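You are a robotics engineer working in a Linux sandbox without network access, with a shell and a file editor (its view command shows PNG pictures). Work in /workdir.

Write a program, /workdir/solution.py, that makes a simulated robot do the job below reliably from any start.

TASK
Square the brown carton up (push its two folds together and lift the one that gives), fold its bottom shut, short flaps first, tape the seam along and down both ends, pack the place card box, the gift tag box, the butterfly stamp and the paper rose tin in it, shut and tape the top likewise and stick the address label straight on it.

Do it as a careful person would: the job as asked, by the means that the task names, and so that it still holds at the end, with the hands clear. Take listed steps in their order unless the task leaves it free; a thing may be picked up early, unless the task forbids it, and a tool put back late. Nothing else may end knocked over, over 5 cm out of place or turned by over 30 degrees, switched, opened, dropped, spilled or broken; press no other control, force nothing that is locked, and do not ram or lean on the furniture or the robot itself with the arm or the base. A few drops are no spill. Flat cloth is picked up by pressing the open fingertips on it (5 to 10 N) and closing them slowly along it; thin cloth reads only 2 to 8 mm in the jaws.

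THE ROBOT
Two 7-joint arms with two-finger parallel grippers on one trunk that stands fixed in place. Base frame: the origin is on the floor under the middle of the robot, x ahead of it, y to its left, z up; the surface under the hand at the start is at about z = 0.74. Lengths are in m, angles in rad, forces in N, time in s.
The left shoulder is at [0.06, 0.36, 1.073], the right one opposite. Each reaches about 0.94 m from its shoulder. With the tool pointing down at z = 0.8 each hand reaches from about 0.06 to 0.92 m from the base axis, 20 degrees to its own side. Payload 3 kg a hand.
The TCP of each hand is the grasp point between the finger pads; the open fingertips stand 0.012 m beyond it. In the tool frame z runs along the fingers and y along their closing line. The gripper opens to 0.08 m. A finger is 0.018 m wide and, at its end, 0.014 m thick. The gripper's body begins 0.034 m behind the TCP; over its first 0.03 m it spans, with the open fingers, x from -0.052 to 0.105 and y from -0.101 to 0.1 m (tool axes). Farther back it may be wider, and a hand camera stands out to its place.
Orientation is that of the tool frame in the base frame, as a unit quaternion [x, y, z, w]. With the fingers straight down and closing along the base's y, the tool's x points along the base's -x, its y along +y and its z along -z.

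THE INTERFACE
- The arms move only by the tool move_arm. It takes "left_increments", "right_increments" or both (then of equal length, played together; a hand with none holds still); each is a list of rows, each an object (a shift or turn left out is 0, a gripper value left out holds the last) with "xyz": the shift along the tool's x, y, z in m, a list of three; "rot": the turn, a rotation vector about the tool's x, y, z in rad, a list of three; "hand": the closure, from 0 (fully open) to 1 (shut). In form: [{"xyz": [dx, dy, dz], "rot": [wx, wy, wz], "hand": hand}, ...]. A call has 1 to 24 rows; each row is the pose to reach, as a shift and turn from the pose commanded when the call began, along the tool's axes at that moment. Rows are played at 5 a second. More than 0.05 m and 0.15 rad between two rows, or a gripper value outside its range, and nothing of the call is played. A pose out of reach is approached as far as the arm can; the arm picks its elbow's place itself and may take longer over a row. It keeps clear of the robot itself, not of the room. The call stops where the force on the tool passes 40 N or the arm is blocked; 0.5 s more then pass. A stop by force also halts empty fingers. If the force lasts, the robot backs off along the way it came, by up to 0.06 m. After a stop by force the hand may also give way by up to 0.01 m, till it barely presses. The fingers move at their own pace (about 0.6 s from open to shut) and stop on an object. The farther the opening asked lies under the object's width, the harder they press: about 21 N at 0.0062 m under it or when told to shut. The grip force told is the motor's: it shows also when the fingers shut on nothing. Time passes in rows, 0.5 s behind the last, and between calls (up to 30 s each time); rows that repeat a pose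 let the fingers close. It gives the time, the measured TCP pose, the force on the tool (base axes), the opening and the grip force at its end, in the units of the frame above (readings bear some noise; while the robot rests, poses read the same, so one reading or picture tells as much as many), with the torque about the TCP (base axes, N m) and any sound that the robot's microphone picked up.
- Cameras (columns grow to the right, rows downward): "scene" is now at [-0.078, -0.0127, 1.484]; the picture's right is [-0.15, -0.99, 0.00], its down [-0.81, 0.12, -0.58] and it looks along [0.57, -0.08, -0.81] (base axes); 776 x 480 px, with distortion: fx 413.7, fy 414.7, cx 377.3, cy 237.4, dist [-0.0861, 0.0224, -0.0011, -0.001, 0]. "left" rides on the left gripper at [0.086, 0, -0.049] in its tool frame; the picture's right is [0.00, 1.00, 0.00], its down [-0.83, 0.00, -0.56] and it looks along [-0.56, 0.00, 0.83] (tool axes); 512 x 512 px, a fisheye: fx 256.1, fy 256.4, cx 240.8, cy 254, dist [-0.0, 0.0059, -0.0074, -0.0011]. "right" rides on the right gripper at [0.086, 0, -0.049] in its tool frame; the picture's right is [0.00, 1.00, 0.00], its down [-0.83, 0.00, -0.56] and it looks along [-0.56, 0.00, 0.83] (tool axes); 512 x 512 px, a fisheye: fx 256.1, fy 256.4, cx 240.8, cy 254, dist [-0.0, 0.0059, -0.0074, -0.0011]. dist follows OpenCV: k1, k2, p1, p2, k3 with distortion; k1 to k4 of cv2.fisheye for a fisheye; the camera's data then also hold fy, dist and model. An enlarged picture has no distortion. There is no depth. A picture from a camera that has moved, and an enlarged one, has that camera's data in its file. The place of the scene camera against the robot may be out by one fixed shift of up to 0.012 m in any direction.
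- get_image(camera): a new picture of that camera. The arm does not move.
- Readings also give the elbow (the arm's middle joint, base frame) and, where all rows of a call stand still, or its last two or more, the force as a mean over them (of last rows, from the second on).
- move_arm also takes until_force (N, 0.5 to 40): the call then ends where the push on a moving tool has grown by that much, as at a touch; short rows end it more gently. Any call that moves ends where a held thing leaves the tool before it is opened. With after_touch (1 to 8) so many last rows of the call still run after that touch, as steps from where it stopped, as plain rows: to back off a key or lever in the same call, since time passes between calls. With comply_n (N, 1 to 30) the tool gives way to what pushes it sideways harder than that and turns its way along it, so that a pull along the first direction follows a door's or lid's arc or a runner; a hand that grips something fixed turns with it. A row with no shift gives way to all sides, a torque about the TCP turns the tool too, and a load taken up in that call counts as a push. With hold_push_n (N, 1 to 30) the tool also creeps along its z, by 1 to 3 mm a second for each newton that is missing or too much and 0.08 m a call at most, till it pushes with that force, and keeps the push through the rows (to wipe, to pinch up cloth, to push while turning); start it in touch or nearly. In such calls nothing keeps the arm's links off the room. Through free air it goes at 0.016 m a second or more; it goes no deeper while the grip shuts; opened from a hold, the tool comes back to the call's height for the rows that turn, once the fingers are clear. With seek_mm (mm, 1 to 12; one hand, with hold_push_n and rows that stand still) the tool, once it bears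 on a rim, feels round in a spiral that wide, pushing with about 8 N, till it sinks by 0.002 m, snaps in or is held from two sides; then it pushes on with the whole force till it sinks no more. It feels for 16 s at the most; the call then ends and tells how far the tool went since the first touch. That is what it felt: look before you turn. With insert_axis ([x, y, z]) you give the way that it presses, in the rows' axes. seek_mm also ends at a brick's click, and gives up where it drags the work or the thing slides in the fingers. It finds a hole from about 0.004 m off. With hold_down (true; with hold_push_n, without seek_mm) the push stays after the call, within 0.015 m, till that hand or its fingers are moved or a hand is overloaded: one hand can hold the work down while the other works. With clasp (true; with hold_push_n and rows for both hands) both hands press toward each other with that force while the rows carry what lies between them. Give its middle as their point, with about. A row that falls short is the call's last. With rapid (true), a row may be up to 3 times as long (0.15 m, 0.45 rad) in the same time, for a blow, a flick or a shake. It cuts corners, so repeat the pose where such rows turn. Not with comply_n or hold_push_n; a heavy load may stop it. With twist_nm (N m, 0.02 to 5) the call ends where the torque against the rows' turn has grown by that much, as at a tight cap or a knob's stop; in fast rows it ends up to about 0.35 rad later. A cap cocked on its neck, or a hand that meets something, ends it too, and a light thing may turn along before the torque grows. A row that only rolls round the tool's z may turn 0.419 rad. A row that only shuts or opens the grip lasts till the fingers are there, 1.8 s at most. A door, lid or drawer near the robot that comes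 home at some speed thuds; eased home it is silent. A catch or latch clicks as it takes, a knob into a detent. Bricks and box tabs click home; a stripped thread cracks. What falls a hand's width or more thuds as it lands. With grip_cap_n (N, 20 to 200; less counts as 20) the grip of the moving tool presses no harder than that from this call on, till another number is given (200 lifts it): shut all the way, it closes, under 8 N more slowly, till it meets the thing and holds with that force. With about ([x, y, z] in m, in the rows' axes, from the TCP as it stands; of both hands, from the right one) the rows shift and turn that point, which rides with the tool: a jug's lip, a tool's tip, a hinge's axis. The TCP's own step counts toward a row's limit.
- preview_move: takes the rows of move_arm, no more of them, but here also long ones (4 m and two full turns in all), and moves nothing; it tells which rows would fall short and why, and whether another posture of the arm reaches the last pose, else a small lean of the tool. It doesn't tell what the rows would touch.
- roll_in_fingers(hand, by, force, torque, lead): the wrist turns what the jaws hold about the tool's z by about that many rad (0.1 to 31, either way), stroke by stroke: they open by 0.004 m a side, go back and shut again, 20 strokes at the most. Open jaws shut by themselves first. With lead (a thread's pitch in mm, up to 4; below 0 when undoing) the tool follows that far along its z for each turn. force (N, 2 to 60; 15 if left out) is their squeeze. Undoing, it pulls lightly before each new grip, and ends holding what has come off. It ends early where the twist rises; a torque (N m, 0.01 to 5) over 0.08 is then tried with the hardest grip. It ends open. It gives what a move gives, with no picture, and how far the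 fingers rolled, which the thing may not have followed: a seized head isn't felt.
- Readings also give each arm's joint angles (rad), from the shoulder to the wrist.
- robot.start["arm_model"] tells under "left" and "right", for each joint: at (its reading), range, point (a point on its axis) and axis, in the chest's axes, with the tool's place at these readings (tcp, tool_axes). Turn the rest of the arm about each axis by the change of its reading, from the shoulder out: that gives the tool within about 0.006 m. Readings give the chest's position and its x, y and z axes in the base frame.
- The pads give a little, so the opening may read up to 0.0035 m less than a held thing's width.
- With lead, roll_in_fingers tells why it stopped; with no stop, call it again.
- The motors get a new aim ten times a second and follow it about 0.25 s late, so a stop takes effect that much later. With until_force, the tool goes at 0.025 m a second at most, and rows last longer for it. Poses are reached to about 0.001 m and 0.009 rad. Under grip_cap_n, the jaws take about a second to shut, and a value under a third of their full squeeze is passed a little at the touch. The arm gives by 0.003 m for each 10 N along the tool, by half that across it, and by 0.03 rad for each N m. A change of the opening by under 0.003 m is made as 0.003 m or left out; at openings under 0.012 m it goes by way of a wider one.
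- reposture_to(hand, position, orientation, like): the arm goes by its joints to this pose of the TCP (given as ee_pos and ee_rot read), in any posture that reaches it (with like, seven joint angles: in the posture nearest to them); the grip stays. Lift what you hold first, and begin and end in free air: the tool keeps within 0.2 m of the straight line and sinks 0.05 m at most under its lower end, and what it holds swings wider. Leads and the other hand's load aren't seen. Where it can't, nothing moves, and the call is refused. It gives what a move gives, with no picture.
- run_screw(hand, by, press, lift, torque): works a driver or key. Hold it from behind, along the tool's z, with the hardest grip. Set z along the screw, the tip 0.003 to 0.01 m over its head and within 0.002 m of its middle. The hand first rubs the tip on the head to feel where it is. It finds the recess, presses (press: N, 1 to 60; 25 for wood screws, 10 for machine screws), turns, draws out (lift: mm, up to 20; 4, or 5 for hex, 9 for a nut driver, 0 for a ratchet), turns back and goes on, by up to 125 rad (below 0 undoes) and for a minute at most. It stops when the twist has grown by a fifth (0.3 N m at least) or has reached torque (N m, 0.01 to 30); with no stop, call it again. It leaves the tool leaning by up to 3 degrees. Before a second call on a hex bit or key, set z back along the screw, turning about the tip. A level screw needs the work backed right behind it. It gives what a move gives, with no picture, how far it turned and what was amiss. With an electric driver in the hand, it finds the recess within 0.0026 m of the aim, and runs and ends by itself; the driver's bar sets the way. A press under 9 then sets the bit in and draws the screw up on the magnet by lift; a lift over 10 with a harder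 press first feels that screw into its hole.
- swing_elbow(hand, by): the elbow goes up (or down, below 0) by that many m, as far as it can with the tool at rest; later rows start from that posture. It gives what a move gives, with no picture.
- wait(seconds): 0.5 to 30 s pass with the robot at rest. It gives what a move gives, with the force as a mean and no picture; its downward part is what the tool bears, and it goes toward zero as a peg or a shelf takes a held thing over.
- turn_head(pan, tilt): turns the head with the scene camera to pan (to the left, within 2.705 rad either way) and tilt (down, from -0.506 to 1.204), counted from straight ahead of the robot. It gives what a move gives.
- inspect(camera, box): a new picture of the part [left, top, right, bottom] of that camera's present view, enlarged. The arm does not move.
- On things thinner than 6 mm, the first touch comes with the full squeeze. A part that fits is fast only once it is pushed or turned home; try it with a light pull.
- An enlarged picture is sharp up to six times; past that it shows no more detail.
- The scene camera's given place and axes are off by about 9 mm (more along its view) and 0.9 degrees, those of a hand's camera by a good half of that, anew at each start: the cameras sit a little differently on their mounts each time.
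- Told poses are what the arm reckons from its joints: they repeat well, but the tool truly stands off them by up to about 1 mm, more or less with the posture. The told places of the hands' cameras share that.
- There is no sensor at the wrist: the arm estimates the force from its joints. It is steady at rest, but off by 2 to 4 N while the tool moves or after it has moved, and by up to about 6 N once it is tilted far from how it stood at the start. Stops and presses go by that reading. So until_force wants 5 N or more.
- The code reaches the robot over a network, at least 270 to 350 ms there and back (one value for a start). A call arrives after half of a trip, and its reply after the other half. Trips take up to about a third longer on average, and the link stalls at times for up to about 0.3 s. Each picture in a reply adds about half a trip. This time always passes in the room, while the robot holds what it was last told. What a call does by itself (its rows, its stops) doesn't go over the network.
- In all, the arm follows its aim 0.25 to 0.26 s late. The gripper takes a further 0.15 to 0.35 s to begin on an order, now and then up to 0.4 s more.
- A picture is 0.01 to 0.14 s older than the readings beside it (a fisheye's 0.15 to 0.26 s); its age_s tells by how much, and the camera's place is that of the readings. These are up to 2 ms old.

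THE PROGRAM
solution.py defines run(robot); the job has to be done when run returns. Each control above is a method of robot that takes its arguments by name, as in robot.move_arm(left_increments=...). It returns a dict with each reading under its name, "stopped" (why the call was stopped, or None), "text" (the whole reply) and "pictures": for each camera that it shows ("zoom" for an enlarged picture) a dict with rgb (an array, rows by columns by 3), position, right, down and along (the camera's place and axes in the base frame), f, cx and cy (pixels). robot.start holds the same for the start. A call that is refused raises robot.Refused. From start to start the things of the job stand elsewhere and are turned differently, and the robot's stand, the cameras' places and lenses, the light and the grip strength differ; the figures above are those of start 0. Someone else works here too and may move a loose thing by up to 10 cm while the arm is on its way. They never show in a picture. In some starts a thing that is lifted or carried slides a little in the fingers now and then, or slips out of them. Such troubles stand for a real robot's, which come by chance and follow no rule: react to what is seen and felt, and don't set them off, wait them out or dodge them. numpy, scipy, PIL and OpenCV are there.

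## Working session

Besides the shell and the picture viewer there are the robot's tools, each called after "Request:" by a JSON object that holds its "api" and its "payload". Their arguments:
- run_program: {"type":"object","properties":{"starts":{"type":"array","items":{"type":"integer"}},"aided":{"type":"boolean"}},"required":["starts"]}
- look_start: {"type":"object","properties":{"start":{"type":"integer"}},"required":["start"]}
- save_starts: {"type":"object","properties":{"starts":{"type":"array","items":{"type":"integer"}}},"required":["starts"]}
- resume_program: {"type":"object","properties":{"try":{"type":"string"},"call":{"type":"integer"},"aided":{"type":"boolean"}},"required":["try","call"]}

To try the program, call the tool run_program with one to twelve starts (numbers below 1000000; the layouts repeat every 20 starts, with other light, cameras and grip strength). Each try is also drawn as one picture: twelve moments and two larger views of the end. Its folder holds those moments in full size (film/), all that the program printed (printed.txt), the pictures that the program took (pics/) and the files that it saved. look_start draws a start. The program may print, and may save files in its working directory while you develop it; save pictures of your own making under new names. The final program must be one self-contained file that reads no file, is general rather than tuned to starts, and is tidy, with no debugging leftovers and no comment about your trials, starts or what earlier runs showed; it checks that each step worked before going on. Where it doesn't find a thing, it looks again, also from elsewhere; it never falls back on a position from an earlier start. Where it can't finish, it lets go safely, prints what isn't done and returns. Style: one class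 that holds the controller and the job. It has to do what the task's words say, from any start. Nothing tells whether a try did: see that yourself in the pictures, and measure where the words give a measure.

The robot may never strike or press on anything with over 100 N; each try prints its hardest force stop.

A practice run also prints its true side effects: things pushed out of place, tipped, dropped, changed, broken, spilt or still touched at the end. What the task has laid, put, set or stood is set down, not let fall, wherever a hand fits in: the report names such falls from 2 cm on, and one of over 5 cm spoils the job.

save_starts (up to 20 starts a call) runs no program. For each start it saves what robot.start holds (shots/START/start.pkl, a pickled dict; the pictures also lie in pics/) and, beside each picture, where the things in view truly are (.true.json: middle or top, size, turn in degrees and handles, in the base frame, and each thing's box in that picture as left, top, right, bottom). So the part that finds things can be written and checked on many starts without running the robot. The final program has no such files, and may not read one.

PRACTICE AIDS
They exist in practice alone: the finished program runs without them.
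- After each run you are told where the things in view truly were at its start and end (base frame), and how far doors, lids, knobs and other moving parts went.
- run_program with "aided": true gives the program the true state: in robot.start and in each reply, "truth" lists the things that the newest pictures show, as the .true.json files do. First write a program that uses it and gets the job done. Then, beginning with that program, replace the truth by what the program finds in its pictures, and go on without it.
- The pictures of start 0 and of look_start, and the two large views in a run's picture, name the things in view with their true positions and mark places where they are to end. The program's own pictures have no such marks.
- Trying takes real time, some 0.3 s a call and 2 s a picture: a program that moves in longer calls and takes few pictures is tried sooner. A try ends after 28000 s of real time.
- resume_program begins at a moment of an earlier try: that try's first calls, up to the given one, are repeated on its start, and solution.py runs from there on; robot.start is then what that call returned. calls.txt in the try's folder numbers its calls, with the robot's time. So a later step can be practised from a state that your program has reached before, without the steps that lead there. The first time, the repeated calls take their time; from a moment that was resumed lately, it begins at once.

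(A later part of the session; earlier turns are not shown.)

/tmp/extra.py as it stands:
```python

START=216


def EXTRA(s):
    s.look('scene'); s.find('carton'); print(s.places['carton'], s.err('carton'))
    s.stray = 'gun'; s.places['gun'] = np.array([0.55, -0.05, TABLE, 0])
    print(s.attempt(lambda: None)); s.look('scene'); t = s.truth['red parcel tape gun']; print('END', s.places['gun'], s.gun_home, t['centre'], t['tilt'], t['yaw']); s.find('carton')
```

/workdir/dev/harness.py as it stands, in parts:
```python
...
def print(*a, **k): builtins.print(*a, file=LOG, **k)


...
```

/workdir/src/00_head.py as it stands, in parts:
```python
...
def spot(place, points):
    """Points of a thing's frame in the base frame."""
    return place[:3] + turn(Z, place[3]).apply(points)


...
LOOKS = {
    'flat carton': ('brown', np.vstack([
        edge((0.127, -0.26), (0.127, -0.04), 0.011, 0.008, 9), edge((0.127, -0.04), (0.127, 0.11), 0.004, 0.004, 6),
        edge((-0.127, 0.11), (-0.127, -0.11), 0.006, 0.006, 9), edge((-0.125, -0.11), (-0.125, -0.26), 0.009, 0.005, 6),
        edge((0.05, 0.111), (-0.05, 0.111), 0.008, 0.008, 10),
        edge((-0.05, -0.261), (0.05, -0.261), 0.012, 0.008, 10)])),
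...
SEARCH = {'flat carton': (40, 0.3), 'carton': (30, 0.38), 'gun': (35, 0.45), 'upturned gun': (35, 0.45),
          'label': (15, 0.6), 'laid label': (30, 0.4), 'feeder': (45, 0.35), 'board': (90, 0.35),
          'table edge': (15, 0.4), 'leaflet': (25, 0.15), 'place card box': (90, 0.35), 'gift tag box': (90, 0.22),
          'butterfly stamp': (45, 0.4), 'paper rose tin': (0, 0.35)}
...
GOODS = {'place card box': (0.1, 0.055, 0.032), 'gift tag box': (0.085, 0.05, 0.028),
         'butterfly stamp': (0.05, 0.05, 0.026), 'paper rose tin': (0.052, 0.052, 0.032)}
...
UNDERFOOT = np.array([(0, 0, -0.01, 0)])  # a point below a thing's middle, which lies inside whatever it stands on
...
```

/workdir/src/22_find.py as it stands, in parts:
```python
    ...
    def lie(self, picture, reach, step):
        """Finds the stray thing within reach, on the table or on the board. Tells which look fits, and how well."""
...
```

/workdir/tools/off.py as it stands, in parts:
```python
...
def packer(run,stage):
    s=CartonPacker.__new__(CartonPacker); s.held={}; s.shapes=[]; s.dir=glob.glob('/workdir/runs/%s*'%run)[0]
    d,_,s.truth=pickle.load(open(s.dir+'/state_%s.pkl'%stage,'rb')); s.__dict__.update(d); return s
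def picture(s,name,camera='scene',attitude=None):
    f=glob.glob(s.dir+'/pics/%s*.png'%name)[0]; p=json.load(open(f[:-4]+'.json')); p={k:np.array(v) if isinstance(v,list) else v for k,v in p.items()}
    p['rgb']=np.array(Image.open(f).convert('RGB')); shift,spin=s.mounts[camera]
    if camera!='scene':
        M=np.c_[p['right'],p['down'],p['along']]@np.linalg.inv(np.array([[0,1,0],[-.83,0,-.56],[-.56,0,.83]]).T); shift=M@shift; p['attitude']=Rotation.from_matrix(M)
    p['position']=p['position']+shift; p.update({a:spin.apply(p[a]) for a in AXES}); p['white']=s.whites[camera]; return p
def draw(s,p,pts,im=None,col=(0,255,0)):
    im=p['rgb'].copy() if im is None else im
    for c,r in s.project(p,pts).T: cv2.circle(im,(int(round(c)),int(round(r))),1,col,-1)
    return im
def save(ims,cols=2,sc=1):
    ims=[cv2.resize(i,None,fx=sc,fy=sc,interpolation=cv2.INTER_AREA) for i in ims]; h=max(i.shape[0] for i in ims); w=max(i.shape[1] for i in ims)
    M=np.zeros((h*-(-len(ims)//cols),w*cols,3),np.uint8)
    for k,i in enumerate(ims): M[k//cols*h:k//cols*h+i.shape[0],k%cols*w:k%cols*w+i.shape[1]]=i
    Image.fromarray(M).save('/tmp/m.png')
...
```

```bash
cd /workdir && cat src/10_move.py
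```

```text
class CartonPacker:
    def __init__(self, robot):
        self.robot = robot
        self.state = dict(robot.start)
        self.arms = robot.start['arm_model']
        self.aim = {hand: self.pose(hand) for hand in SIDE}
        self.places = {}
        self.whites = {}
        self.mounts = {camera: (np.zeros(3), Rotation.identity()) for camera in ('scene', *SIDE)}
        self.shapes = []  # those that the carton may have by now
        self.outsets = {hand: self.joints(hand) for hand in SIDE}  # the postures in which the last steps began
        self.jams = []  # outsets from which a hand fell short in the present action
        self.held = {}  # what each hand carries or holds down
        self.stray = None  # what has slipped out of a hand and is not found yet
        self.scene = None
        self.wall = None  # the y at which the table ends at the wall on the right
        self.gun_home = self.gun_left = None  # where the gun belongs, and where the hand last left it
        self.lowering = None  # the steps that lay the gun down when it hangs from the hand

    # ------------------------------------------------------------------ moving

    def call(self, control, **arguments):
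        try:
            reply = getattr(self.robot, control)(**arguments)
        except self.robot.Refused as refusal:
            raise RuntimeError(f'{control} was refused: {refusal}') from refusal
        self.state.update(reply)
        return reply

    def pose(self, hand):
        return np.array(self.state[f'{hand}_ee_pos']), Rotation.from_quat(self.state[f'{hand}_ee_rot'])

    def force(self, hand):
        return np.array(self.state[f'{hand}_force'])

    def gap(self, hand):
        return self.state[f'{hand}_finger_gap']

    def joints(self, hand):
        return np.array([self.state[f'{hand}_joint angles']])

    def arrived(self, hand):
        """Whether the hand is at its aim, allowing for how far the arm gives under load."""
        (point, attitude), (aim, aimed) = self.pose(hand), self.aim[hand]
        return (np.linalg.norm(point - aim) < 0.006 + np.linalg.norm(self.force(hand)) / 2200
                and (attitude.inv() * aimed).magnitude() < 0.08)

    def increments(self, hands, steps, **closure):
        """Steps as the robot takes them: from the present aim and along the tool's axes."""
        rows = {}
        for hand in hands:
            origin, back = self.aim[hand][0], self.aim[hand][1].inv()
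            rows[f'{hand}_increments'] = [
                {'xyz': back.apply(step[hand][0] - origin).tolist(), 'rot': (back * step[hand][1]).as_rotvec().tolist(),
                 **closure} for step in steps if hand in step]
        return rows

    def move(self, *steps, pace=0.045, gap=None, dwell=0, roughly=False, **options):
        """Goes through the steps in straight lines, pace m a row.

        Returns False if until_force ended it or if, going roughly, a hand fell short."""
        hands = [hand for hand in SIDE if any(hand in step for step in steps)]
        rows = rows_through({hand: self.aim[hand] for hand in hands}, steps, pace)
        rows += rows[-1:] * dwell
        closure = {} if gap is None else {'hand': 1 - gap / 0.08}
        for first in range(0, len(rows), 24):
            batch = rows[first:first + 24]
            stopped = self.call('move_arm', **self.increments(hands, batch, **closure), **options)['stopped'] or ''
            self.aim.update(batch[-1])
            short = [hand for hand in hands if not self.arrived(hand)]
            if stopped or short:
                self.aim.update({hand: self.pose(hand) for hand in SIDE if hand in hands or f'{hand} hand' in stopped})
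            self.check_loads(stopped)
            if 'left the tool' in stopped:  # it was only brushed, not carried
                row = int(re.search(r'row (\d+)', stopped)[1])
                return self.move(*rows[first + row - 1:], pace=pace, gap=gap, roughly=roughly, **options)
            if 'until_force' in options if stopped else short and roughly:
                return False
            if stopped or short:
                self.jams += [(hand, self.outsets[hand]) for hand in short]
                raise RuntimeError(stopped or f'the {short[0]} hand fell short of its pose')
        return True

    def check_loads(self, stopped):
        """Raises if a thing has slipped out of a hand, and notes where that was."""
        widths = {'gun': HANDLE, **{name: size[1] for name, size in GOODS.items()}}
        for hand, name in list(self.held.items()):
            gone = 'left the tool' in stopped and f'{hand} hand' in stopped
            if gone or self.gap(hand) < widths.get(name, 0) - 0.008:
                del self.held[hand]
                self.stray, self.lowering = name, None
                self.places[name] = np.append(self.pose(hand)[0][:2], (TABLE, 0))
                raise RuntimeError(f'the {name} slipped out of the {hand} hand')

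    def shift(self, hands, by, **options):
        return self.move(shifted({hand: self.aim[hand] for hand in hands}, by), **options)

    def grip(self, hand, gap, **options):
        self.move({hand: self.aim[hand]}, gap=gap, dwell=3, **options)

    def press(self, hand, direction, force, most):
        """Goes on along a direction until the hand is pushed back with that force or the work gives way.

        Tells how far it went."""
        free, gone, given = self.force(hand), 0.0, 0.0
        while (missing := force - (free - self.force(hand)) @ direction) > 0 and given < 0.0025:
            if gone > most:
                raise RuntimeError(f'the {hand} hand found nothing to press on')
            stride = np.clip(missing / 2200, 0.0008, 0.003)
            self.shift([hand], stride * direction)
            gone, given = gone + stride, given + stride * (missing < force / 2)
        return gone

    def repose(self, hand, pose, like):
        """Goes through free air by the joints, into the posture nearest to the given one. Tells whether it can."""
        try:
            reply = self.robot.reposture_to(hand=hand, position=pose[0].tolist(),
                                            orientation=pose[1].as_quat().tolist(), like=list(like))
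        except self.robot.Refused:
            return False
        self.state.update(reply)
        self.aim[hand] = self.pose(hand)
        self.check_loads(reply['stopped'] or '')
        if reply['stopped']:
            raise RuntimeError(reply['stopped'])
        return True

    def repose_by_halves(self, hand, pose, like):
        """Goes into a posture by way of the one halfway there, unless the tool sinks or swings far for that."""
        halfway, ends = (self.joints(hand) + like) / 2, np.array([self.aim[hand][0], pose[0]])
        _, _, (point,), attitude = self.chain(hand, halfway)
        return (point[2] > ends[:, 2].min() - 0.02 and np.linalg.norm(point - ends.mean(0)) < 0.25
                and self.repose(hand, (point, attitude[0]), halfway[0]) and self.repose(hand, pose, like))

    def chain(self, hand, joints):
        """For rows of joint angles: a point on each joint's axis, the axes, the TCP and the tool's attitude."""
        arm, spin, shift, points, axes = self.arms[hand], np.eye(3), np.array(self.state['chest position']), [], []
        for point, axis, angles in zip(arm['point'], arm['axis'], (joints - arm['at']).T):
            points.append(shift + spin @ point)
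            axes.append(spin @ unit(axis))
            spin = spin @ Rotation.from_rotvec(np.outer(angles, unit(axis))).as_matrix()
            shift = points[-1] - spin @ point
        return points, axes, shift + spin @ arm['tcp'], Rotation.from_matrix(spin @ np.transpose(arm['tool_axes']))

    def toward(self, hand, joints, pose):
        """Brings rows of joint angles nearer to a pose by the least change, as the robot does.

        Also tells what leeway each had: at the joints' limits, to keep the elbow up and out of view, to keep the
        arm off the wall on its right, and between the bulges of its forearm and its shoulder."""
        (points, axes, tcp, attitude), side = self.chain(hand, joints), SIDE[hand]
        miss = np.c_[pose[0] - tcp, (pose[1] * attitude.inv()).as_rotvec()]
        slopes = np.stack([np.hstack(np.broadcast_arrays(np.cross(axis, tcp - point), axis))
                           for point, axis in zip(points, axes)], 1)
        change = (slopes @ np.linalg.solve(slopes.swapaxes(1, 2) @ slopes + 1e-4 * np.eye(6), miss[..., None]))[..., 0]
        (low, high), elbow = np.transpose(self.arms[hand]['range']), points[3]
        forearm = points[5] + axes[4] * ((elbow - points[5]) * axes[4]).sum(1, keepdims=True)
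        bulges = np.min([np.linalg.norm(points[5] - side * 0.09 * axes[5] - points[1] + out * axes[1], axis=1)
                         for out in (-0.075, 0.075)], axis=0)
        leeway = np.c_[joints - low, high - joints, 3 * (side * elbow[:, 1] - 0.15), 3 * (elbow[:, 2] - 1),
                       6 * (np.minimum(elbow[:, 1] - 0.015, forearm[:, 1]) - self.wall - 0.01), 6 * (bulges - 0.13),
                       1 - 20 * np.linalg.norm(miss, axis=1)]
        return joints + change / np.maximum(np.abs(change).max(1, keepdims=True) / 0.5, 1), leeway

    def strain(self, hand, joints, pose, steps):
        """How near the arm comes to its limits on its way from a pose through the steps, for each posture to start in.

        Each limit that it reaches counts as 1; those that it passes count more, and so does a jam from that posture.
        As the arm may swing its elbow a little otherwise, the postures on either side count too."""
        jammed = sum(np.abs(joints - outset).max(1) < 0.5 for other, outset in self.jams if other == hand)
        least, joints = np.inf, np.vstack([joints + swing * np.eye(7)[2] for swing in (-0.2, 0, 0.2)])
        for row in rows_through({hand: pose}, steps):
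            joints, leeway = self.toward(hand, self.toward(hand, joints, row[hand])[0], row[hand])
            least = np.minimum(least, leeway)
        strain = (np.exp(-np.maximum(least, 0) / LEEWAY) - np.minimum(least, 0) / LEEWAY).sum(1)
        return np.average(np.minimum(strain, 12).reshape(3, -1), axis=0, weights=(1, 4, 1)) + 2 * jammed

    def prepare(self, hand, pose, steps, most=np.inf):
        """Goes to a pose in another posture if the arm has too little leeway to take the steps from there as it is.

        No joint turns by more than most for that."""
        self.outsets[hand] = self.joints(hand)
        as_it_is = self.strain(hand, self.joints(hand), self.aim[hand], [{hand: pose}, *steps])[0]
        if as_it_is < 0.2:
            return
        low, high = np.clip(np.transpose(self.arms[hand]['range']), self.joints(hand) - most, self.joints(hand) + most)
        postures = np.random.default_rng(0).uniform(low, high, (400, 7))
        for _ in range(25):
            postures, leeway = self.toward(hand, np.clip(postures, low, high), pose)
        postures = postures[(leeway.min(1) > 0) & (leeway[:, -1] > 0.9)]
        if not len(postures):
            return
        strain = self.strain(hand, postures, pose, [{hand: pose}, *steps])
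        strain += 0.02 * np.abs(postures - self.joints(hand)).sum(1) + (postures[:, 1] < -0.6)  # shoulder turned over
        better = []
        while strain.min() < as_it_is - 0.05:
            better.append(postures[strain.argmin()])
            strain[np.abs(postures - better[-1]).max(1) < 0.5] = np.inf
        if (any(self.repose(hand, pose, posture) for posture in better)
                or as_it_is > 2.5 and any(self.repose_by_halves(hand, pose, posture) for posture in better)):
            self.outsets[hand] = self.joints(hand)

    def carry(self, hand, *steps):
        """Takes a load through the steps, if need be with the elbow swung or from higher up in another posture."""
        self.prepare(hand, self.aim[hand], steps, most=0.8)
        if self.strain(hand, self.joints(hand), self.aim[hand], steps)[0] > 2.5:
            self.rise([hand], 1.15)
            self.prepare(hand, overhead(steps[0], 1.15)[hand], steps)
        self.move(steps[0], *steps)

    def rise(self, hands, height=1.05):
        low = {hand: self.aim[hand] for hand in hands if self.aim[hand][0][2] < height - 0.005}
        if low and not self.move(overhead(low, height), roughly=True):
            if min(self.aim[hand][0][2] for hand in low) < height - 0.06:
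                raise RuntimeError('a hand cannot be raised')

    def rest(self, hands=tuple(SIDE)):
        """Takes the hands that hold at most the label up and aside, out of the scene camera's view of the work."""
        hands = [hand for hand in hands if self.held.get(hand) in (None, 'label')]
        if not hands:
            return
        homes = {hand: (np.array([0.6, 0.4 * SIDE[hand], 1.08]), DOWN) for hand in hands}
        raised = overhead({hand: self.aim[hand] for hand in hands}, 1.08)
        parted = {hand: (point + SIDE[hand] * np.clip(0.25 - SIDE[hand] * point[1], 0, 0.1) * Y, attitude)
                  for hand, (point, attitude) in raised.items()}
        self.move(raised, raised, parted, roughly=True)
        for hand in hands:
            if self.aim[hand][0][2] < 1.0:
                self.move(overhead({hand: self.aim[hand]}, 1.08), roughly=True)
            far = np.abs(self.joints(hand) - AT_REST).max() > 0.6
            if far and not self.repose(hand, homes[hand], AT_REST):
                self.move({hand: (homes[hand][0], self.aim[hand][1])}, roughly=True)
                if not self.repose(hand, homes[hand], AT_REST):
                    self.repose_by_halves(hand, homes[hand], AT_REST)
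        self.move(homes)
```

```bash
cd /workdir && ls runs | tail -15 && ls runs/108_start220 runs/108_start220/pics | head -60 && grep -hE "DROP|LIES|FOUND|PACKED|FOLD|Trouble|STOP" runs/108_start2{20,23,25}/log.txt | cut -c1-150
```

```text
104_start212
104_start216
104_start218
104_start219
105_start212
106_start218
107_start216
108_start220
108_start223
108_start225
108_start227
108_start231
108_start234
108_start236
108_start238
runs/108_start220:
calls.txt
film
film.png
joints.pkl
log.txt
look_find_stray_410.pkl
pics
printed.txt
solution.py
state_1.pkl
state_2.pkl
state_3.pkl
state_4.pkl
state_5.pkl
state_6.pkl
state_7.pkl
state_dbu.pkl
state_dgi.pkl
state_dpa.pkl
state_dpl.pkl

runs/108_start220/pics:
000_left.json
000_left.png
000_right.json
000_right.png
000_scene.json
000_scene.png
008_scene.json
008_scene.png
009_left.json
009_left.png
010_right.json
010_right.png
013_left.json
013_left.png
014_left.json
014_left.png
015_right.json
015_right.png
016_right.json
016_right.png
019_right.json
019_right.png
023_scene.json
023_scene.png
024_scene.json
024_scene.png
028_right.json
028_right.png
032_right.json
032_right.png
045_zoom.json
045_zoom.png
058_zoom.json
058_zoom.png
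064_zoom.json
064_zoom.png
084_zoom.json
DROP place card box row 0 of 4 y -0.000 [0.394 0.037 1.051]
  LIES place [-12.   2.  20.   0.   0.]
  FOUND True IN
  PACKED True place [-12.   2.  20.   0.   0.]
  #325 STOP stopped in row 7 (left hand): the force on the tool changed by as much as was asked; the commanded pose now lies on the  ['take', 'grasp',
DROP gift tag box row 5 of 14 y 0.145 [0.447 0.142 1.049]
  LIES gift  [ -3. 153.  19.  21.   9.]
  FOUND True IN
  PACKED True place [-12.   1.  20.   0.   0.] gift  [ -3. 153.  19.  21.   9.]
DROP butterfly stamp row 7 of 16 y 0.084 [0.409 0.102 1.05 ]
  LIES butte [36. 82. 34. -7. 58.]
  FOUND True IN
  PACKED True place [-7. -2. 20.  1.  0.] gift  [ -3. 153.  19.  21.   9.] butte [36. 82. 34. -7. 58.]
DROP paper rose tin row 0 of 9 y 0.190 [0.521 0.16  1.049]
  LIES paper [254. 133.  18.  50. 176.]
  FOUND True OUT
  PACKED True place [-7. -2. 20.  1.  0.] gift  [ -4. 153.  19.  21.   9.] butte [36. 82. 34. -7. 58.] paper [ 20.   2.  52. -63. 180.]
  #472 STOP stopped in row 4 (right hand): the force on the tool changed by as much as was asked; the commanded pose now lies on the ['fold_flaps', 'f
Trouble: the carton is not to be seen.
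Trouble: the carton is not to be seen.
Trouble: the carton is not to be seen.
FOLD False bbf90 btf-13 fbf90 ftf5 lbf89 ltf93 rbf89 rtf80 rw87
Trouble: the carton is not to be seen.
Trouble: the carton is not to be seen.
Trouble: the carton is not to be seen.
  #270 STOP stopped in row 7 (left hand): the force on the tool changed by as much as was asked; the commanded pose now lies on the  ['take', 'grasp',
DROP place card box row 0 of 4 y 0.000 [0.545 0.057 1.05 ]
  LIES place [-10.   0.  20.   0.   0.]
  FOUND True IN
  PACKED True place [-10.   0.  20.   0.   0.]
DROP gift tag box row 5 of 13 y 0.166 [0.594 0.172 1.049]
  LIES gift  [ -8. 164.  14.  -4.   0.]
  FOUND True IN
  PACKED True place [-10.   0.  20.   0.   0.] gift  [ -8. 164.  14.  -4.   0.]
DROP butterfly stamp row 1 of 15 y 0.255 [0.712 0.25  1.05 ]
  LIES butte [ 19. 137.  53.  11.  89.]
  #379 STOP stopped in row 21 (left hand): the force on the tool passed its limit at 40 N (the readings are from after the stop); th ['grippable', 'si
Trouble: stopped in row 21 (left hand): the force on the tool passed its limit at 40 N (the readings are from after the stop); the commanded pose is n
  FOUND True IN
  PACKED True place [-7. -8. 20. -4.  0.] gift  [ -8. 164.  14.  -4.   0.] butte [ 19. 142.  53.  10.  90.]
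DROP paper rose tin row 4 of 13 y 0.200 [0.674 0.188 1.048]
  LIES paper [ 75. 208.  16.  29.   0.]
  FOUND True OUT
  PACKED True place [-6.  6. 20. -2.  0.] gift  [-13. 178.  14.  -2.   0.] butte [ 15. 156.  53.  13.  90.] paper [ 15.   1.  52. -80.   0.]
  #450 STOP stopped in row 16 (left hand): the force on the tool passed its limit at 48 N (the readings are from after the stop); th ['fold_flaps', 'f
Trouble: stopped in row 16 (left hand): the force on the tool passed its limit at 48 N (the readings are from after the stop); the commanded pose is n
  #461 STOP stopped in row 16 (left hand): the force on the tool passed its limit at 50 N (the readings are from after the stop); th ['fold_flaps', 'f
Trouble: stopped in row 16 (left hand): the force on the tool passed its limit at 50 N (the readings are from after the stop); the commanded pose is n
  #474 STOP stopped in row 16 (left hand): the force on the tool passed its limit at 51 N (the readings are from after the stop); th ['fold_flaps', 'f
Trouble: stopped in row 16 (left hand): the force on the tool passed its limit at 51 N (the readings are from after the stop); the commanded pose is n
FOLD False bbf90 btf-43 fbf90 ftf-43 lbf89 ltf39 rbf89 rtf30 rw87
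DROP place card box row 11 of 12 y -0.000 [0.465 0.166 0.969]
  LIES place [-15.   0.  20.  -1.   0.]
  FOUND True IN
  PACKED True place [-15.   0.  20.  -1.   0.]
DROP gift tag box row 1 of 12 y 0.192 [0.46 0.34 1.05]
  LIES gift  [-92. 208.  20. -56.   0.]
  FOUND True OUT
  PACKED True place [-15.   0.  20.  -1.   0.] gift  [-12.   1.  50.   0.   0.]
DROP butterfly stamp row 0 of 4 y -0.000 [0.451 0.169 1.051]
  LIES butte [-41.  -1.  77.  89.   0.]
  FOUND True IN
  PACKED True place [-15.   0.  20.  -1.   0.] gift  [-12.   1.  50.   0.   0.] butte [-41.  -1.  77.  89.   0.]
DROP paper rose tin row 4 of 13 y 0.185 [0.474 0.318 1.049]
  LIES paper [-83. 199.  22. -66.   0.]
  FOUND True OUT
  PACKED True place [-15.   0.  20.  -1.   0.] gift  [-12.   1.  50.   0.   0.] butte [-41.  -1.  77.  89.   0.] paper [16.  0. 80.  9.  0.]
FOLD True bbf90 btf44 fbf90 ftf43 lbf89 ltf89 rbf89 rtf90 rw87
```

```bash
cd /workdir && cat > tools/so.py <<'E'
exec(open('/workdir/tools/off.py').read())
cases=[(220,360,'dpl','IN'),(220,400,'dgi','OUT'),(220,430,'dbu','IN'),(223,347,'dpl','IN'),(223,378,'dgi','OUT'),(225,353,'dpl','IN'),(225,430,'dbu','IN'),(231,362,'dpl','OUT'),(234,351,'dpl','IN'),(234,426,'dbu','OUT'),(238,496,'dpa','IN')]
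ims=[]
for st,n,tag,true in cases:
    s=packer('108_start%d'%st,tag)
    name=[g for g in GOODS if g[:2]==tag[1:]][0]; s.stray=name
    slip=s.places[name].copy()
    fs=sorted(glob.glob(s.dir+'/pics/*_left.png')); 
    try: p=picture(s,'%d_left'%n,'left')
    except Exception as e: print(st,n,'no pic'); continue
    nm,score=s.lie(p,0.25,0.008)
    room=s.room(UNDERFOOT,s.places[name][None],['carton','leaflet','table edge'])[0]
    t=s.truth[name]['centre']
    print(st,n,true,nm,'score %.2f need %.2f room %.3f'%(score,1.5*SEARCH[name][1],room),'err',np.round((s.places[name][:2]-t[:2])*1e3), 'slip room', s.room(UNDERFOOT,slip[None],['open carton'])[0].round(3))
    ims.append(draw(s,p,spot(s.places[name],LOOKS[nm][1][:,:3])))
save(ims,4,0.75)
E
python3 tools/so.py
```

```text
220 360 IN place card box score 0.70 need 0.52 room -0.066 err [-1. -3.] slip room -0.104
220 400 OUT gift tag box score 0.51 need 0.33 room 0.030 err [-2. -2.] slip room -0.001
220 430 IN butterfly stamp score 0.33 need 0.60 room 0.030 err [-187.   23.] slip room -0.049
223 347 IN place card box score 0.66 need 0.52 room -0.067 err [-1. -4.] slip room -0.104
223 378 OUT gift tag box score 0.50 need 0.33 room 0.030 err [-2. -3.] slip room 0.007
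225 353 IN place card box score 0.73 need 0.52 room -0.064 err [ 0. -1.] slip room -0.104
225 430 IN tipped butterfly stamp score 0.40 need 0.60 room -0.056 err [ 11. -32.] slip room -0.09
231 362 OUT place card box score 0.93 need 0.52 room 0.030 err [ 1. -2.] slip room -0.006
234 351 IN tipped place card box score 0.63 need 0.52 room -0.061 err [-6.  1.] slip room -0.104
234 426 OUT butterfly stamp score 0.85 need 0.60 room 0.030 err [-4. -0.] slip room -0.067
238 496 IN tipped paper rose tin score 0.55 need 0.52 room -0.025 err [  5. -25.] slip room -0.107
```

```bash
cd /workdir && cat tools/build.py dev/harness.py; cat tools/brief.sh; cat dev/x34.py
```

```text
"""build.py final | build.py FIRST LAST [-v names] [-r run] [-x extra.py]"""
import sys,glob,base64,pickle,zlib
src=''.join(open(f).read() for f in sorted(glob.glob('/workdir/src/*.py'))); a=sys.argv[1:]
if a[0]!='final':
    opt=lambda k: a[a.index(k)+1] if k in a else None
    first,last=int(a[0]),int(a[1]); saved=None
    if opt('-r'):
        d=glob.glob('/workdir/runs/%s*'%opt('-r'))[0]; f=glob.glob(d+'/**/state_%s.pkl'%(opt('-s') or first),recursive=True)[0]; st=pickle.load(open(f,'rb'))
        import numpy as np
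        st[0].setdefault('arms',pickle.load(open(d+'/joints.pkl','rb'))[1] if glob.glob(d+'/joints.pkl') else pickle.load(open('/workdir/shots/0/start.pkl','rb'))['arm_model'])
        if st[0].get('scene'): st[0]['scene']['rgb']=np.zeros((*st[0]['scene']['rgb'].shape[:2],0),np.uint8)
        saved=base64.b64encode(pickle.dumps(st)).decode(); print('resume',d.split('/')[-1],'call',st[1])
    src+='\nFIRST,LAST,VERBOSE,SAVED=%r\n'%((first,last,(opt('-v') or '').split(','),saved),)+open('/workdir/dev/harness.py').read()
    src+=open(opt('-x')).read() if opt('-x') else '\ndef EXTRA(s): pass\n'
open('/workdir/solution.py','w').write(src); compile(src,'solution.py','exec')


# ======================= practice harness =======================
import pickle, base64, traceback, sys
np.set_printoptions(precision=3, suppress=True, linewidth=200)
import builtins
LOG = open('log.txt', 'w', buffering=1)
def print(*a, **k): builtins.print(*a, file=LOG, **k)


class Dev(CartonPacker):
    calls = 0
    elbow = 0
    last = None
    truth = {}
    rel = {}

    def prepare(self, hand, pose, steps, **k):
        self.leeways = []; n = Dev.calls; super().prepare(hand, pose, steps, **k)
        now = np.array([self.state[hand + '_joint angles']]); a = self.leeways[0]; fr = [f.name for f in traceback.extract_stack() if f.name not in ('hover', 'approach', 'prepare', 'grasp', 'grasp_gun')][-1]
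        b = self.strain(hand, now, self.aim[hand], [{hand: pose}, *steps])[0] if Dev.calls > n else a
        if b > 1.0 or 'P' in VERBOSE and Dev.calls > n: print('  #%d STRAIN' % Dev.calls, fr, hand, '%.2f -> %.2f (best %.2f)' % (a, b, min(self.leeways[:2])), now[0].round(1))

    def strain(self, *a):
        r = super().strain(*a); self.leeways.append(r.min(initial=9)); return r

    def call(self, control, **k):
        Dev.calls += 1
        before = {h: (list(self.state[h + '_joint angles']), self.aim[h][0].copy(), self.aim[h][1].as_quat()) for h in SIDE}; t0 = self.state['time_s']
        r = super().call(control, **k)
        self.note(control, k, before, t0, r)
        for t in r.get('truth') or []:
            self.truth[t['name']] = t
        for h, n in self.held.items():
            m = {'gun': 'red parcel tape gun', 'label': 'address label'}.get(n, n)
            if n != 'label' and any(t['name'] == m for t in r.get('truth') or []) and control != 'get_image' and control != 'inspect':
                t = self.truth[m]; p, R = self.pose(h)
                rel = np.r_[R.inv().apply(np.array(t['centre']) - p), R.inv().apply(np.array(t['handles'][0]) - p) if n == 'gun' else []] * 1e3
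                old = Dev.rel.get(h)
                if old is None or old[0] != n or np.abs(rel - old[1]).max() > 2.5:
                    print('  #%d INHAND' % Dev.calls, n, np.round(rel), 'tilt', t['tilt'], 'gap %.4f' % self.gap(h), traceback.extract_stack()[-4].name); Dev.rel[h] = (n, rel)
        for h in SIDE:
            if h not in self.held: Dev.rel.pop(h, None)
        if 'right_elbow' in r and r['right_elbow'][1] < (self.wall or -0.72) + 0.04 and r['right_elbow'][1] < Dev.elbow - 0.005:
            Dev.elbow = r['right_elbow'][1]; print('  #%d ELBOW' % Dev.calls, np.round(r['right_elbow'], 3), [f.name + ':%d' % f.lineno for f in traceback.extract_stack()[-6:-2]])
        if control == 'preview_move' and 'every row' not in r['text']: print('  #%d PREVIEW' % Dev.calls, list(k), [f.name for f in traceback.extract_stack()[-6:-3]], r['text'][22:160].replace('\n', ' '))
        if r.get('stopped') and 'set_down' not in [f.name for f in traceback.extract_stack()]: print('  #%d STOP' % Dev.calls, r['stopped'][:120], [f.name for f in traceback.extract_stack()[-5:-1]])
        if VERBOSE and control in ('move_arm', 'reposture_to'):
            fr = [f for f in traceback.extract_stack() if f.name not in ('call', 'move', 'play', 'shift', 'grip', 'rise', 'press', 'repose', 'hover', 'rest', 'roll', 'fold')][-1]
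            if fr.name in VERBOSE and not (self.last == (fr.lineno, tuple(np.round(self.force('right') / 3))) and fr.name == 'stroke') and not any(f.name in ('rest', 'hover') for f in traceback.extract_stack()):
                print('  #%d %s:%d' % (Dev.calls, fr.name, fr.lineno), *[h[0] + str(np.round(self.force(h), 1)) + ' %.3f' % self.gap(h) for h in SIDE if h + '_increments' in k or k.get('hand') == h], self.folds() if 'F' in VERBOSE else '', self.gun() if 'G' in VERBOSE and self.held.get('right') == 'gun' else '', *([np.round(self.state[h + '_joint angles'], 1) for h in SIDE if h + '_increments' in k or k.get('hand') == h] if 'Q' in VERBOSE else []))
            self.last = (fr.lineno, tuple(np.round(self.force('right') / 3)))
        return r

    jlog = []

    def note(self, control, k, before, t0, r):
        if control in ('move_arm', 'reposture_to', 'preview_move', 'swing_elbow'):
            Dev.jlog.append(dict(n=Dev.calls, control=control, k=k, before=before, dt=self.state['time_s'] - t0, stopped=r.get('stopped'), text=r.get('text', '')[:300] if control == 'preview_move' else '',
                                 after={h: (list(self.state[h + '_joint angles']), *[np.array(self.state[h + e]) for e in ('_ee_pos', '_ee_rot', '_elbow', '_force')]) for h in SIDE},
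                                 stack=[f.name for f in traceback.extract_stack()[-10:-2]]))

    def repose(self, hand, pose, like):
        before = {h: (list(self.state[h + '_joint angles']), self.aim[h][0].copy(), self.aim[h][1].as_quat()) for h in SIDE}; t0 = self.state['time_s']
        Dev.calls += 1; rp = self.robot; me = self
        class Spy:
            Refused = rp.Refused
            def reposture_to(s, **k):
                try: return rp.reposture_to(**k)
                except rp.Refused as e: me.why = str(e); raise
        self.robot = Spy()
        try: ok = super().repose(hand, pose, like)
        finally: self.robot = rp
        self.note('reposture_to', dict(hand=hand, like=list(like), ok=ok), before, t0, {})
        fr = [f.name for f in traceback.extract_stack()]
        if not ok: print('  #%d repose' % Dev.calls, hand, fr[-4:-2], np.round(like, 1), self.why[:110])
        return ok

    def folds(self):
        return ' '.join(sorted(''.join(w[0] for w in n.split()[2:]) + '%d' % t['now'] for n, t in self.truth.items() if n.startswith('brown carton') and 'now' in t and abs(t['now']) >= 1 and 'left wall' not in n and 'back wall' not in n))

    def gun(self):
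        t = self.truth['red parcel tape gun']; p, R = self.pose('right'); h = np.array(t['handles'][0]); d = R.inv().apply(np.array(t['centre']) - h)
        beta = np.degrees(np.arctan2(d[2], d[0])); q = turn(Y, beta).apply(R.inv().apply(p - h))
        return 'gun beta %.1f side %.1f a %.1f b %.1f c %.1f' % (beta, d[1] * 1e3, q[0] * 1e3, q[1] * 1e3, -q[2] * 1e3)

    def true_place(self, n):
        m = {'flat carton': 'brown carton', 'carton': 'brown carton', 'gun': 'red parcel tape gun', 'upturned gun': 'red parcel tape gun', 'label': 'address label', 'laid label': 'address label', 'feeder': 'address label', 'board': 'order board', 'leaflet': 'carton leaflet'}.get(n, n)
        if m not in self.truth: return None
        t = self.truth[m]; c = np.array(t['centre']); y = t['yaw']
        if 'gun' in n: c = np.array(t['handles'][0])
        if n in ('flat carton', 'label', 'laid label', 'feeder', 'leaflet', 'carton') or 'box' in n: y += 90
        if n == 'leaflet': c = c - heading(y) * 0.0965
        if n == 'carton' and 'brown carton back wall' in self.truth:
            c = (c + self.truth['brown carton back wall']['centre']) / 2
        return np.r_[c, y]

    def err(self, n):
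        t = self.true_place(n)
        if t is None: return ''
        e = self.places[n] - t
        return '%s %.1f %.1f %.1f' % (n[:6], e[0] * 1e3, e[1] * 1e3, 0 if 'tin' in n else wrap(e[3], 90 if 'stamp' in n or n == 'carton' else 180))

    def fit(self, *a, **k):
        r = super().fit(*a, **k); self.scores = getattr(self, 'scores', []) + [r[1]]; return r

    def see(self, name, picture, *a, **k):
        old = self.places[name]; self.scores = []; ok = super().see(name, picture, *a, **k)
        if 'S' in VERBOSE or name == 'laid label' or (not ok and name != 'label'): print('  #%d see' % Dev.calls, name, ok, 'score %.2f' % max(self.scores), 'moved', np.round((self.places[name] - old)[[0, 1, 3]] * (1e3, 1e3, 1), 1), 'err', self.err(name))
        elif apart(self.places[name], old) > 0.025 and 'survey' not in [f.name for f in traceback.extract_stack()]: print('  #%d MOVED' % Dev.calls, name, np.round((self.places[name] - old)[[0, 1, 3]] * (1e3, 1e3, 1), 1), 'err', self.err(name), [f.name for f in traceback.extract_stack()[-5:-1]])
        return ok

    def taped(self, top):
        ok = super().taped(top); print('  #%d taped' % Dev.calls, ok, self.err('carton')); return ok

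    def recover(self, trouble):
        print('TROUBLE at call', Dev.calls, 't %.0f' % self.state['time_s'], [f.name + ':%d' % f.lineno for f in traceback.extract_tb(trouble.__traceback__)[1:]])
        for h in SIDE: print('TROUBLE', h, self.pose(h)[0], self.force(h), np.round(self.state[h + '_joint angles'], 2))
        self.look('scene'); Dev.calls += 0
        return super().recover(trouble)

    def look(self, camera, near=None):
        p = super().look(camera, near)
        if traceback.extract_stack()[-2].name in ('peel_label', 'find_stray', 'lay_label'):
            pickle.dump((p, dict(self.places), dict(self.truth), self.pose('right'), self.pose('left')), open('look_%s_%d.pkl' % (traceback.extract_stack()[-2].name, Dev.calls), 'wb'))
        return p

    def dump(self, tag):
        pickle.dump(({k: v for k, v in self.__dict__.items() if k not in ('robot', 'state', 'aim')}, Dev.calls, self.truth), open('state_%s.pkl' % tag, 'wb'))


def run(robot):
    if 'arm_model' not in robot.start: robot.start['arm_model'] = pickle.loads(base64.b64decode(SAVED))[0]['arms']
    s = Dev(robot)
    if SAVED:
        d, Dev.calls, Dev.truth = pickle.loads(base64.b64decode(SAVED)); s.wall = -0.8; s.__dict__.update(d)
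    try:
        for k, (what, *actions) in list(enumerate(s.steps()))[FIRST:LAST]:
            if not all(s.attempt(a) for a in actions): raise RuntimeError('gave up: ' + what)
            if s.scene is not None: s.scene = {**s.scene, 'rgb': np.broadcast_to(np.uint8(0), s.scene['rgb'].shape)}
            s.dump(k + 1); Dev.elbow = 0
            print('== %d %s: call %d t %.0f' % (k + 1, what, Dev.calls, s.state['time_s']), s.places.get('carton', ''), s.folds() if 'carton' in s.places else '', s.err('carton') if 'carton' in s.places else 'wall %.2f' % s.wall)
            if 'pack' in what: print('   ', *['%s %s' % (n[:5], np.round(np.r_[turn(Z, -s.places['carton'][3]).apply(s.truth[n]['centre'] - s.places['carton'][:3]) * 1e3, s.truth[n]['yaw'] or 0, s.truth[n].get('tilt', 0)])) for n in GOODS if n not in s.places])
        if LAST > 13:
            s.look('scene', s.places['carton']); t = s.truth['address label']; f = s.truth['brown carton front top flap']; w = s.truth['brown carton']['yaw']
            print('LABEL off', np.round(turn(Z, -w).apply(np.array(t['centre']) - f['centre']) * 1e3), 'yaw', wrap(t['yaw'] - w - 90, 180), t['foot_top_z'])
        EXTRA(s)
    except Exception:
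        print('FAILED at call', Dev.calls, repr(sys.exc_info()[1]), [f.name + ':%d' % f.lineno for f in traceback.extract_tb(sys.exc_info()[2])[1:]])
        for h in SIDE: print(h, s.pose(h)[0], s.force(h), np.round(s.state[h + '_joint angles'], 2))
        s.look('scene')
    pickle.dump((Dev.jlog, robot.start.get('arm_model')), open('joints.pkl', 'wb'))
#!/bin/bash
# brief.sh n [pattern]: short view of the troubles in the last n runs
for d in $(ls -d /workdir/runs/* | tail -${1:-1}); do echo "## $(basename $d)"; cat $d/log.txt | grep -E "${2:-FAIL|TROUBLE|Trouble in|STOP|LABEL|ELBOW|MOVED|see .* False}" | grep -v "TROUBLE left .0.6.*1.08\|TROUBLE left .0.599.*1.08\|TROUBLE right . *0.6 *-0.4" | sed "s/  */ /g; s/'//g; s/<lambda>:*[0-9]*, //g; s/<genexpr>:*[0-9]*, //g; s/; the commanded pose[^[]*/ /" | cut -c1-170 | head -${3:-24}; done

def EXTRA(s):
    rng = np.random.default_rng(int(abs(s.places['gun'][0]) * 1e6))
    def tell(tag):
        s.look('scene'); t = s.truth['red parcel tape gun']
        print(tag, '#%d' % Dev.calls, np.round(t['centre'], 3), 'h', np.round(t['handles'][0], 3), 'yaw', t['yaw'], 'tilt', t['tilt'], t['foot_top_z'])
    for n in range(5):
        s.hold_shut(BOTTOM_UP)
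        goal = placed(s.places['carton'], s.with_roller(0.17, BOTTOM_UP + LID + 0.08, 45))
        step = s.at_gun(*GUN_HELD)
        for _ in range(6):
            s.slide_gun(lambda: s.gun_stand([step], 'site', 'carton'))
            if s.grasp_gun(step, [s.over_gun(s.places['gun'], goal), goal]): break
        s.held['right'], s.gun_left = 'gun', s.places['gun']
        try:
            s.shift(['right'], 0.04 * Z, pace=0.008)
            rows = rows_through({'right': s.aim['right']}, [s.over_gun(s.places['gun'], goal), goal])
            k = rng.integers(1, len(rows))
            inc = s.increments(['right'], rows[:k + 3])
            for r in inc['right_increments'][max(k - 2, 0):]: r['hand'] = 0.62
            s.call('move_arm', **inc); s.aim['right'] = s.pose('right')
            print('DROP', n, 'row', k, 'of', len(rows), s.aim['right'][0])
            s.grip('right', 0)
        except RuntimeError as e:
            s.recover(e)
        tell('LIES'); s.dump('d%d' % n)
        ok = s.attempt(lambda: None)
        tell('AFTER %s' % ok)
        if not ok or s.truth['red parcel tape gun']['tilt'] > 5: break
        s.rest()
```

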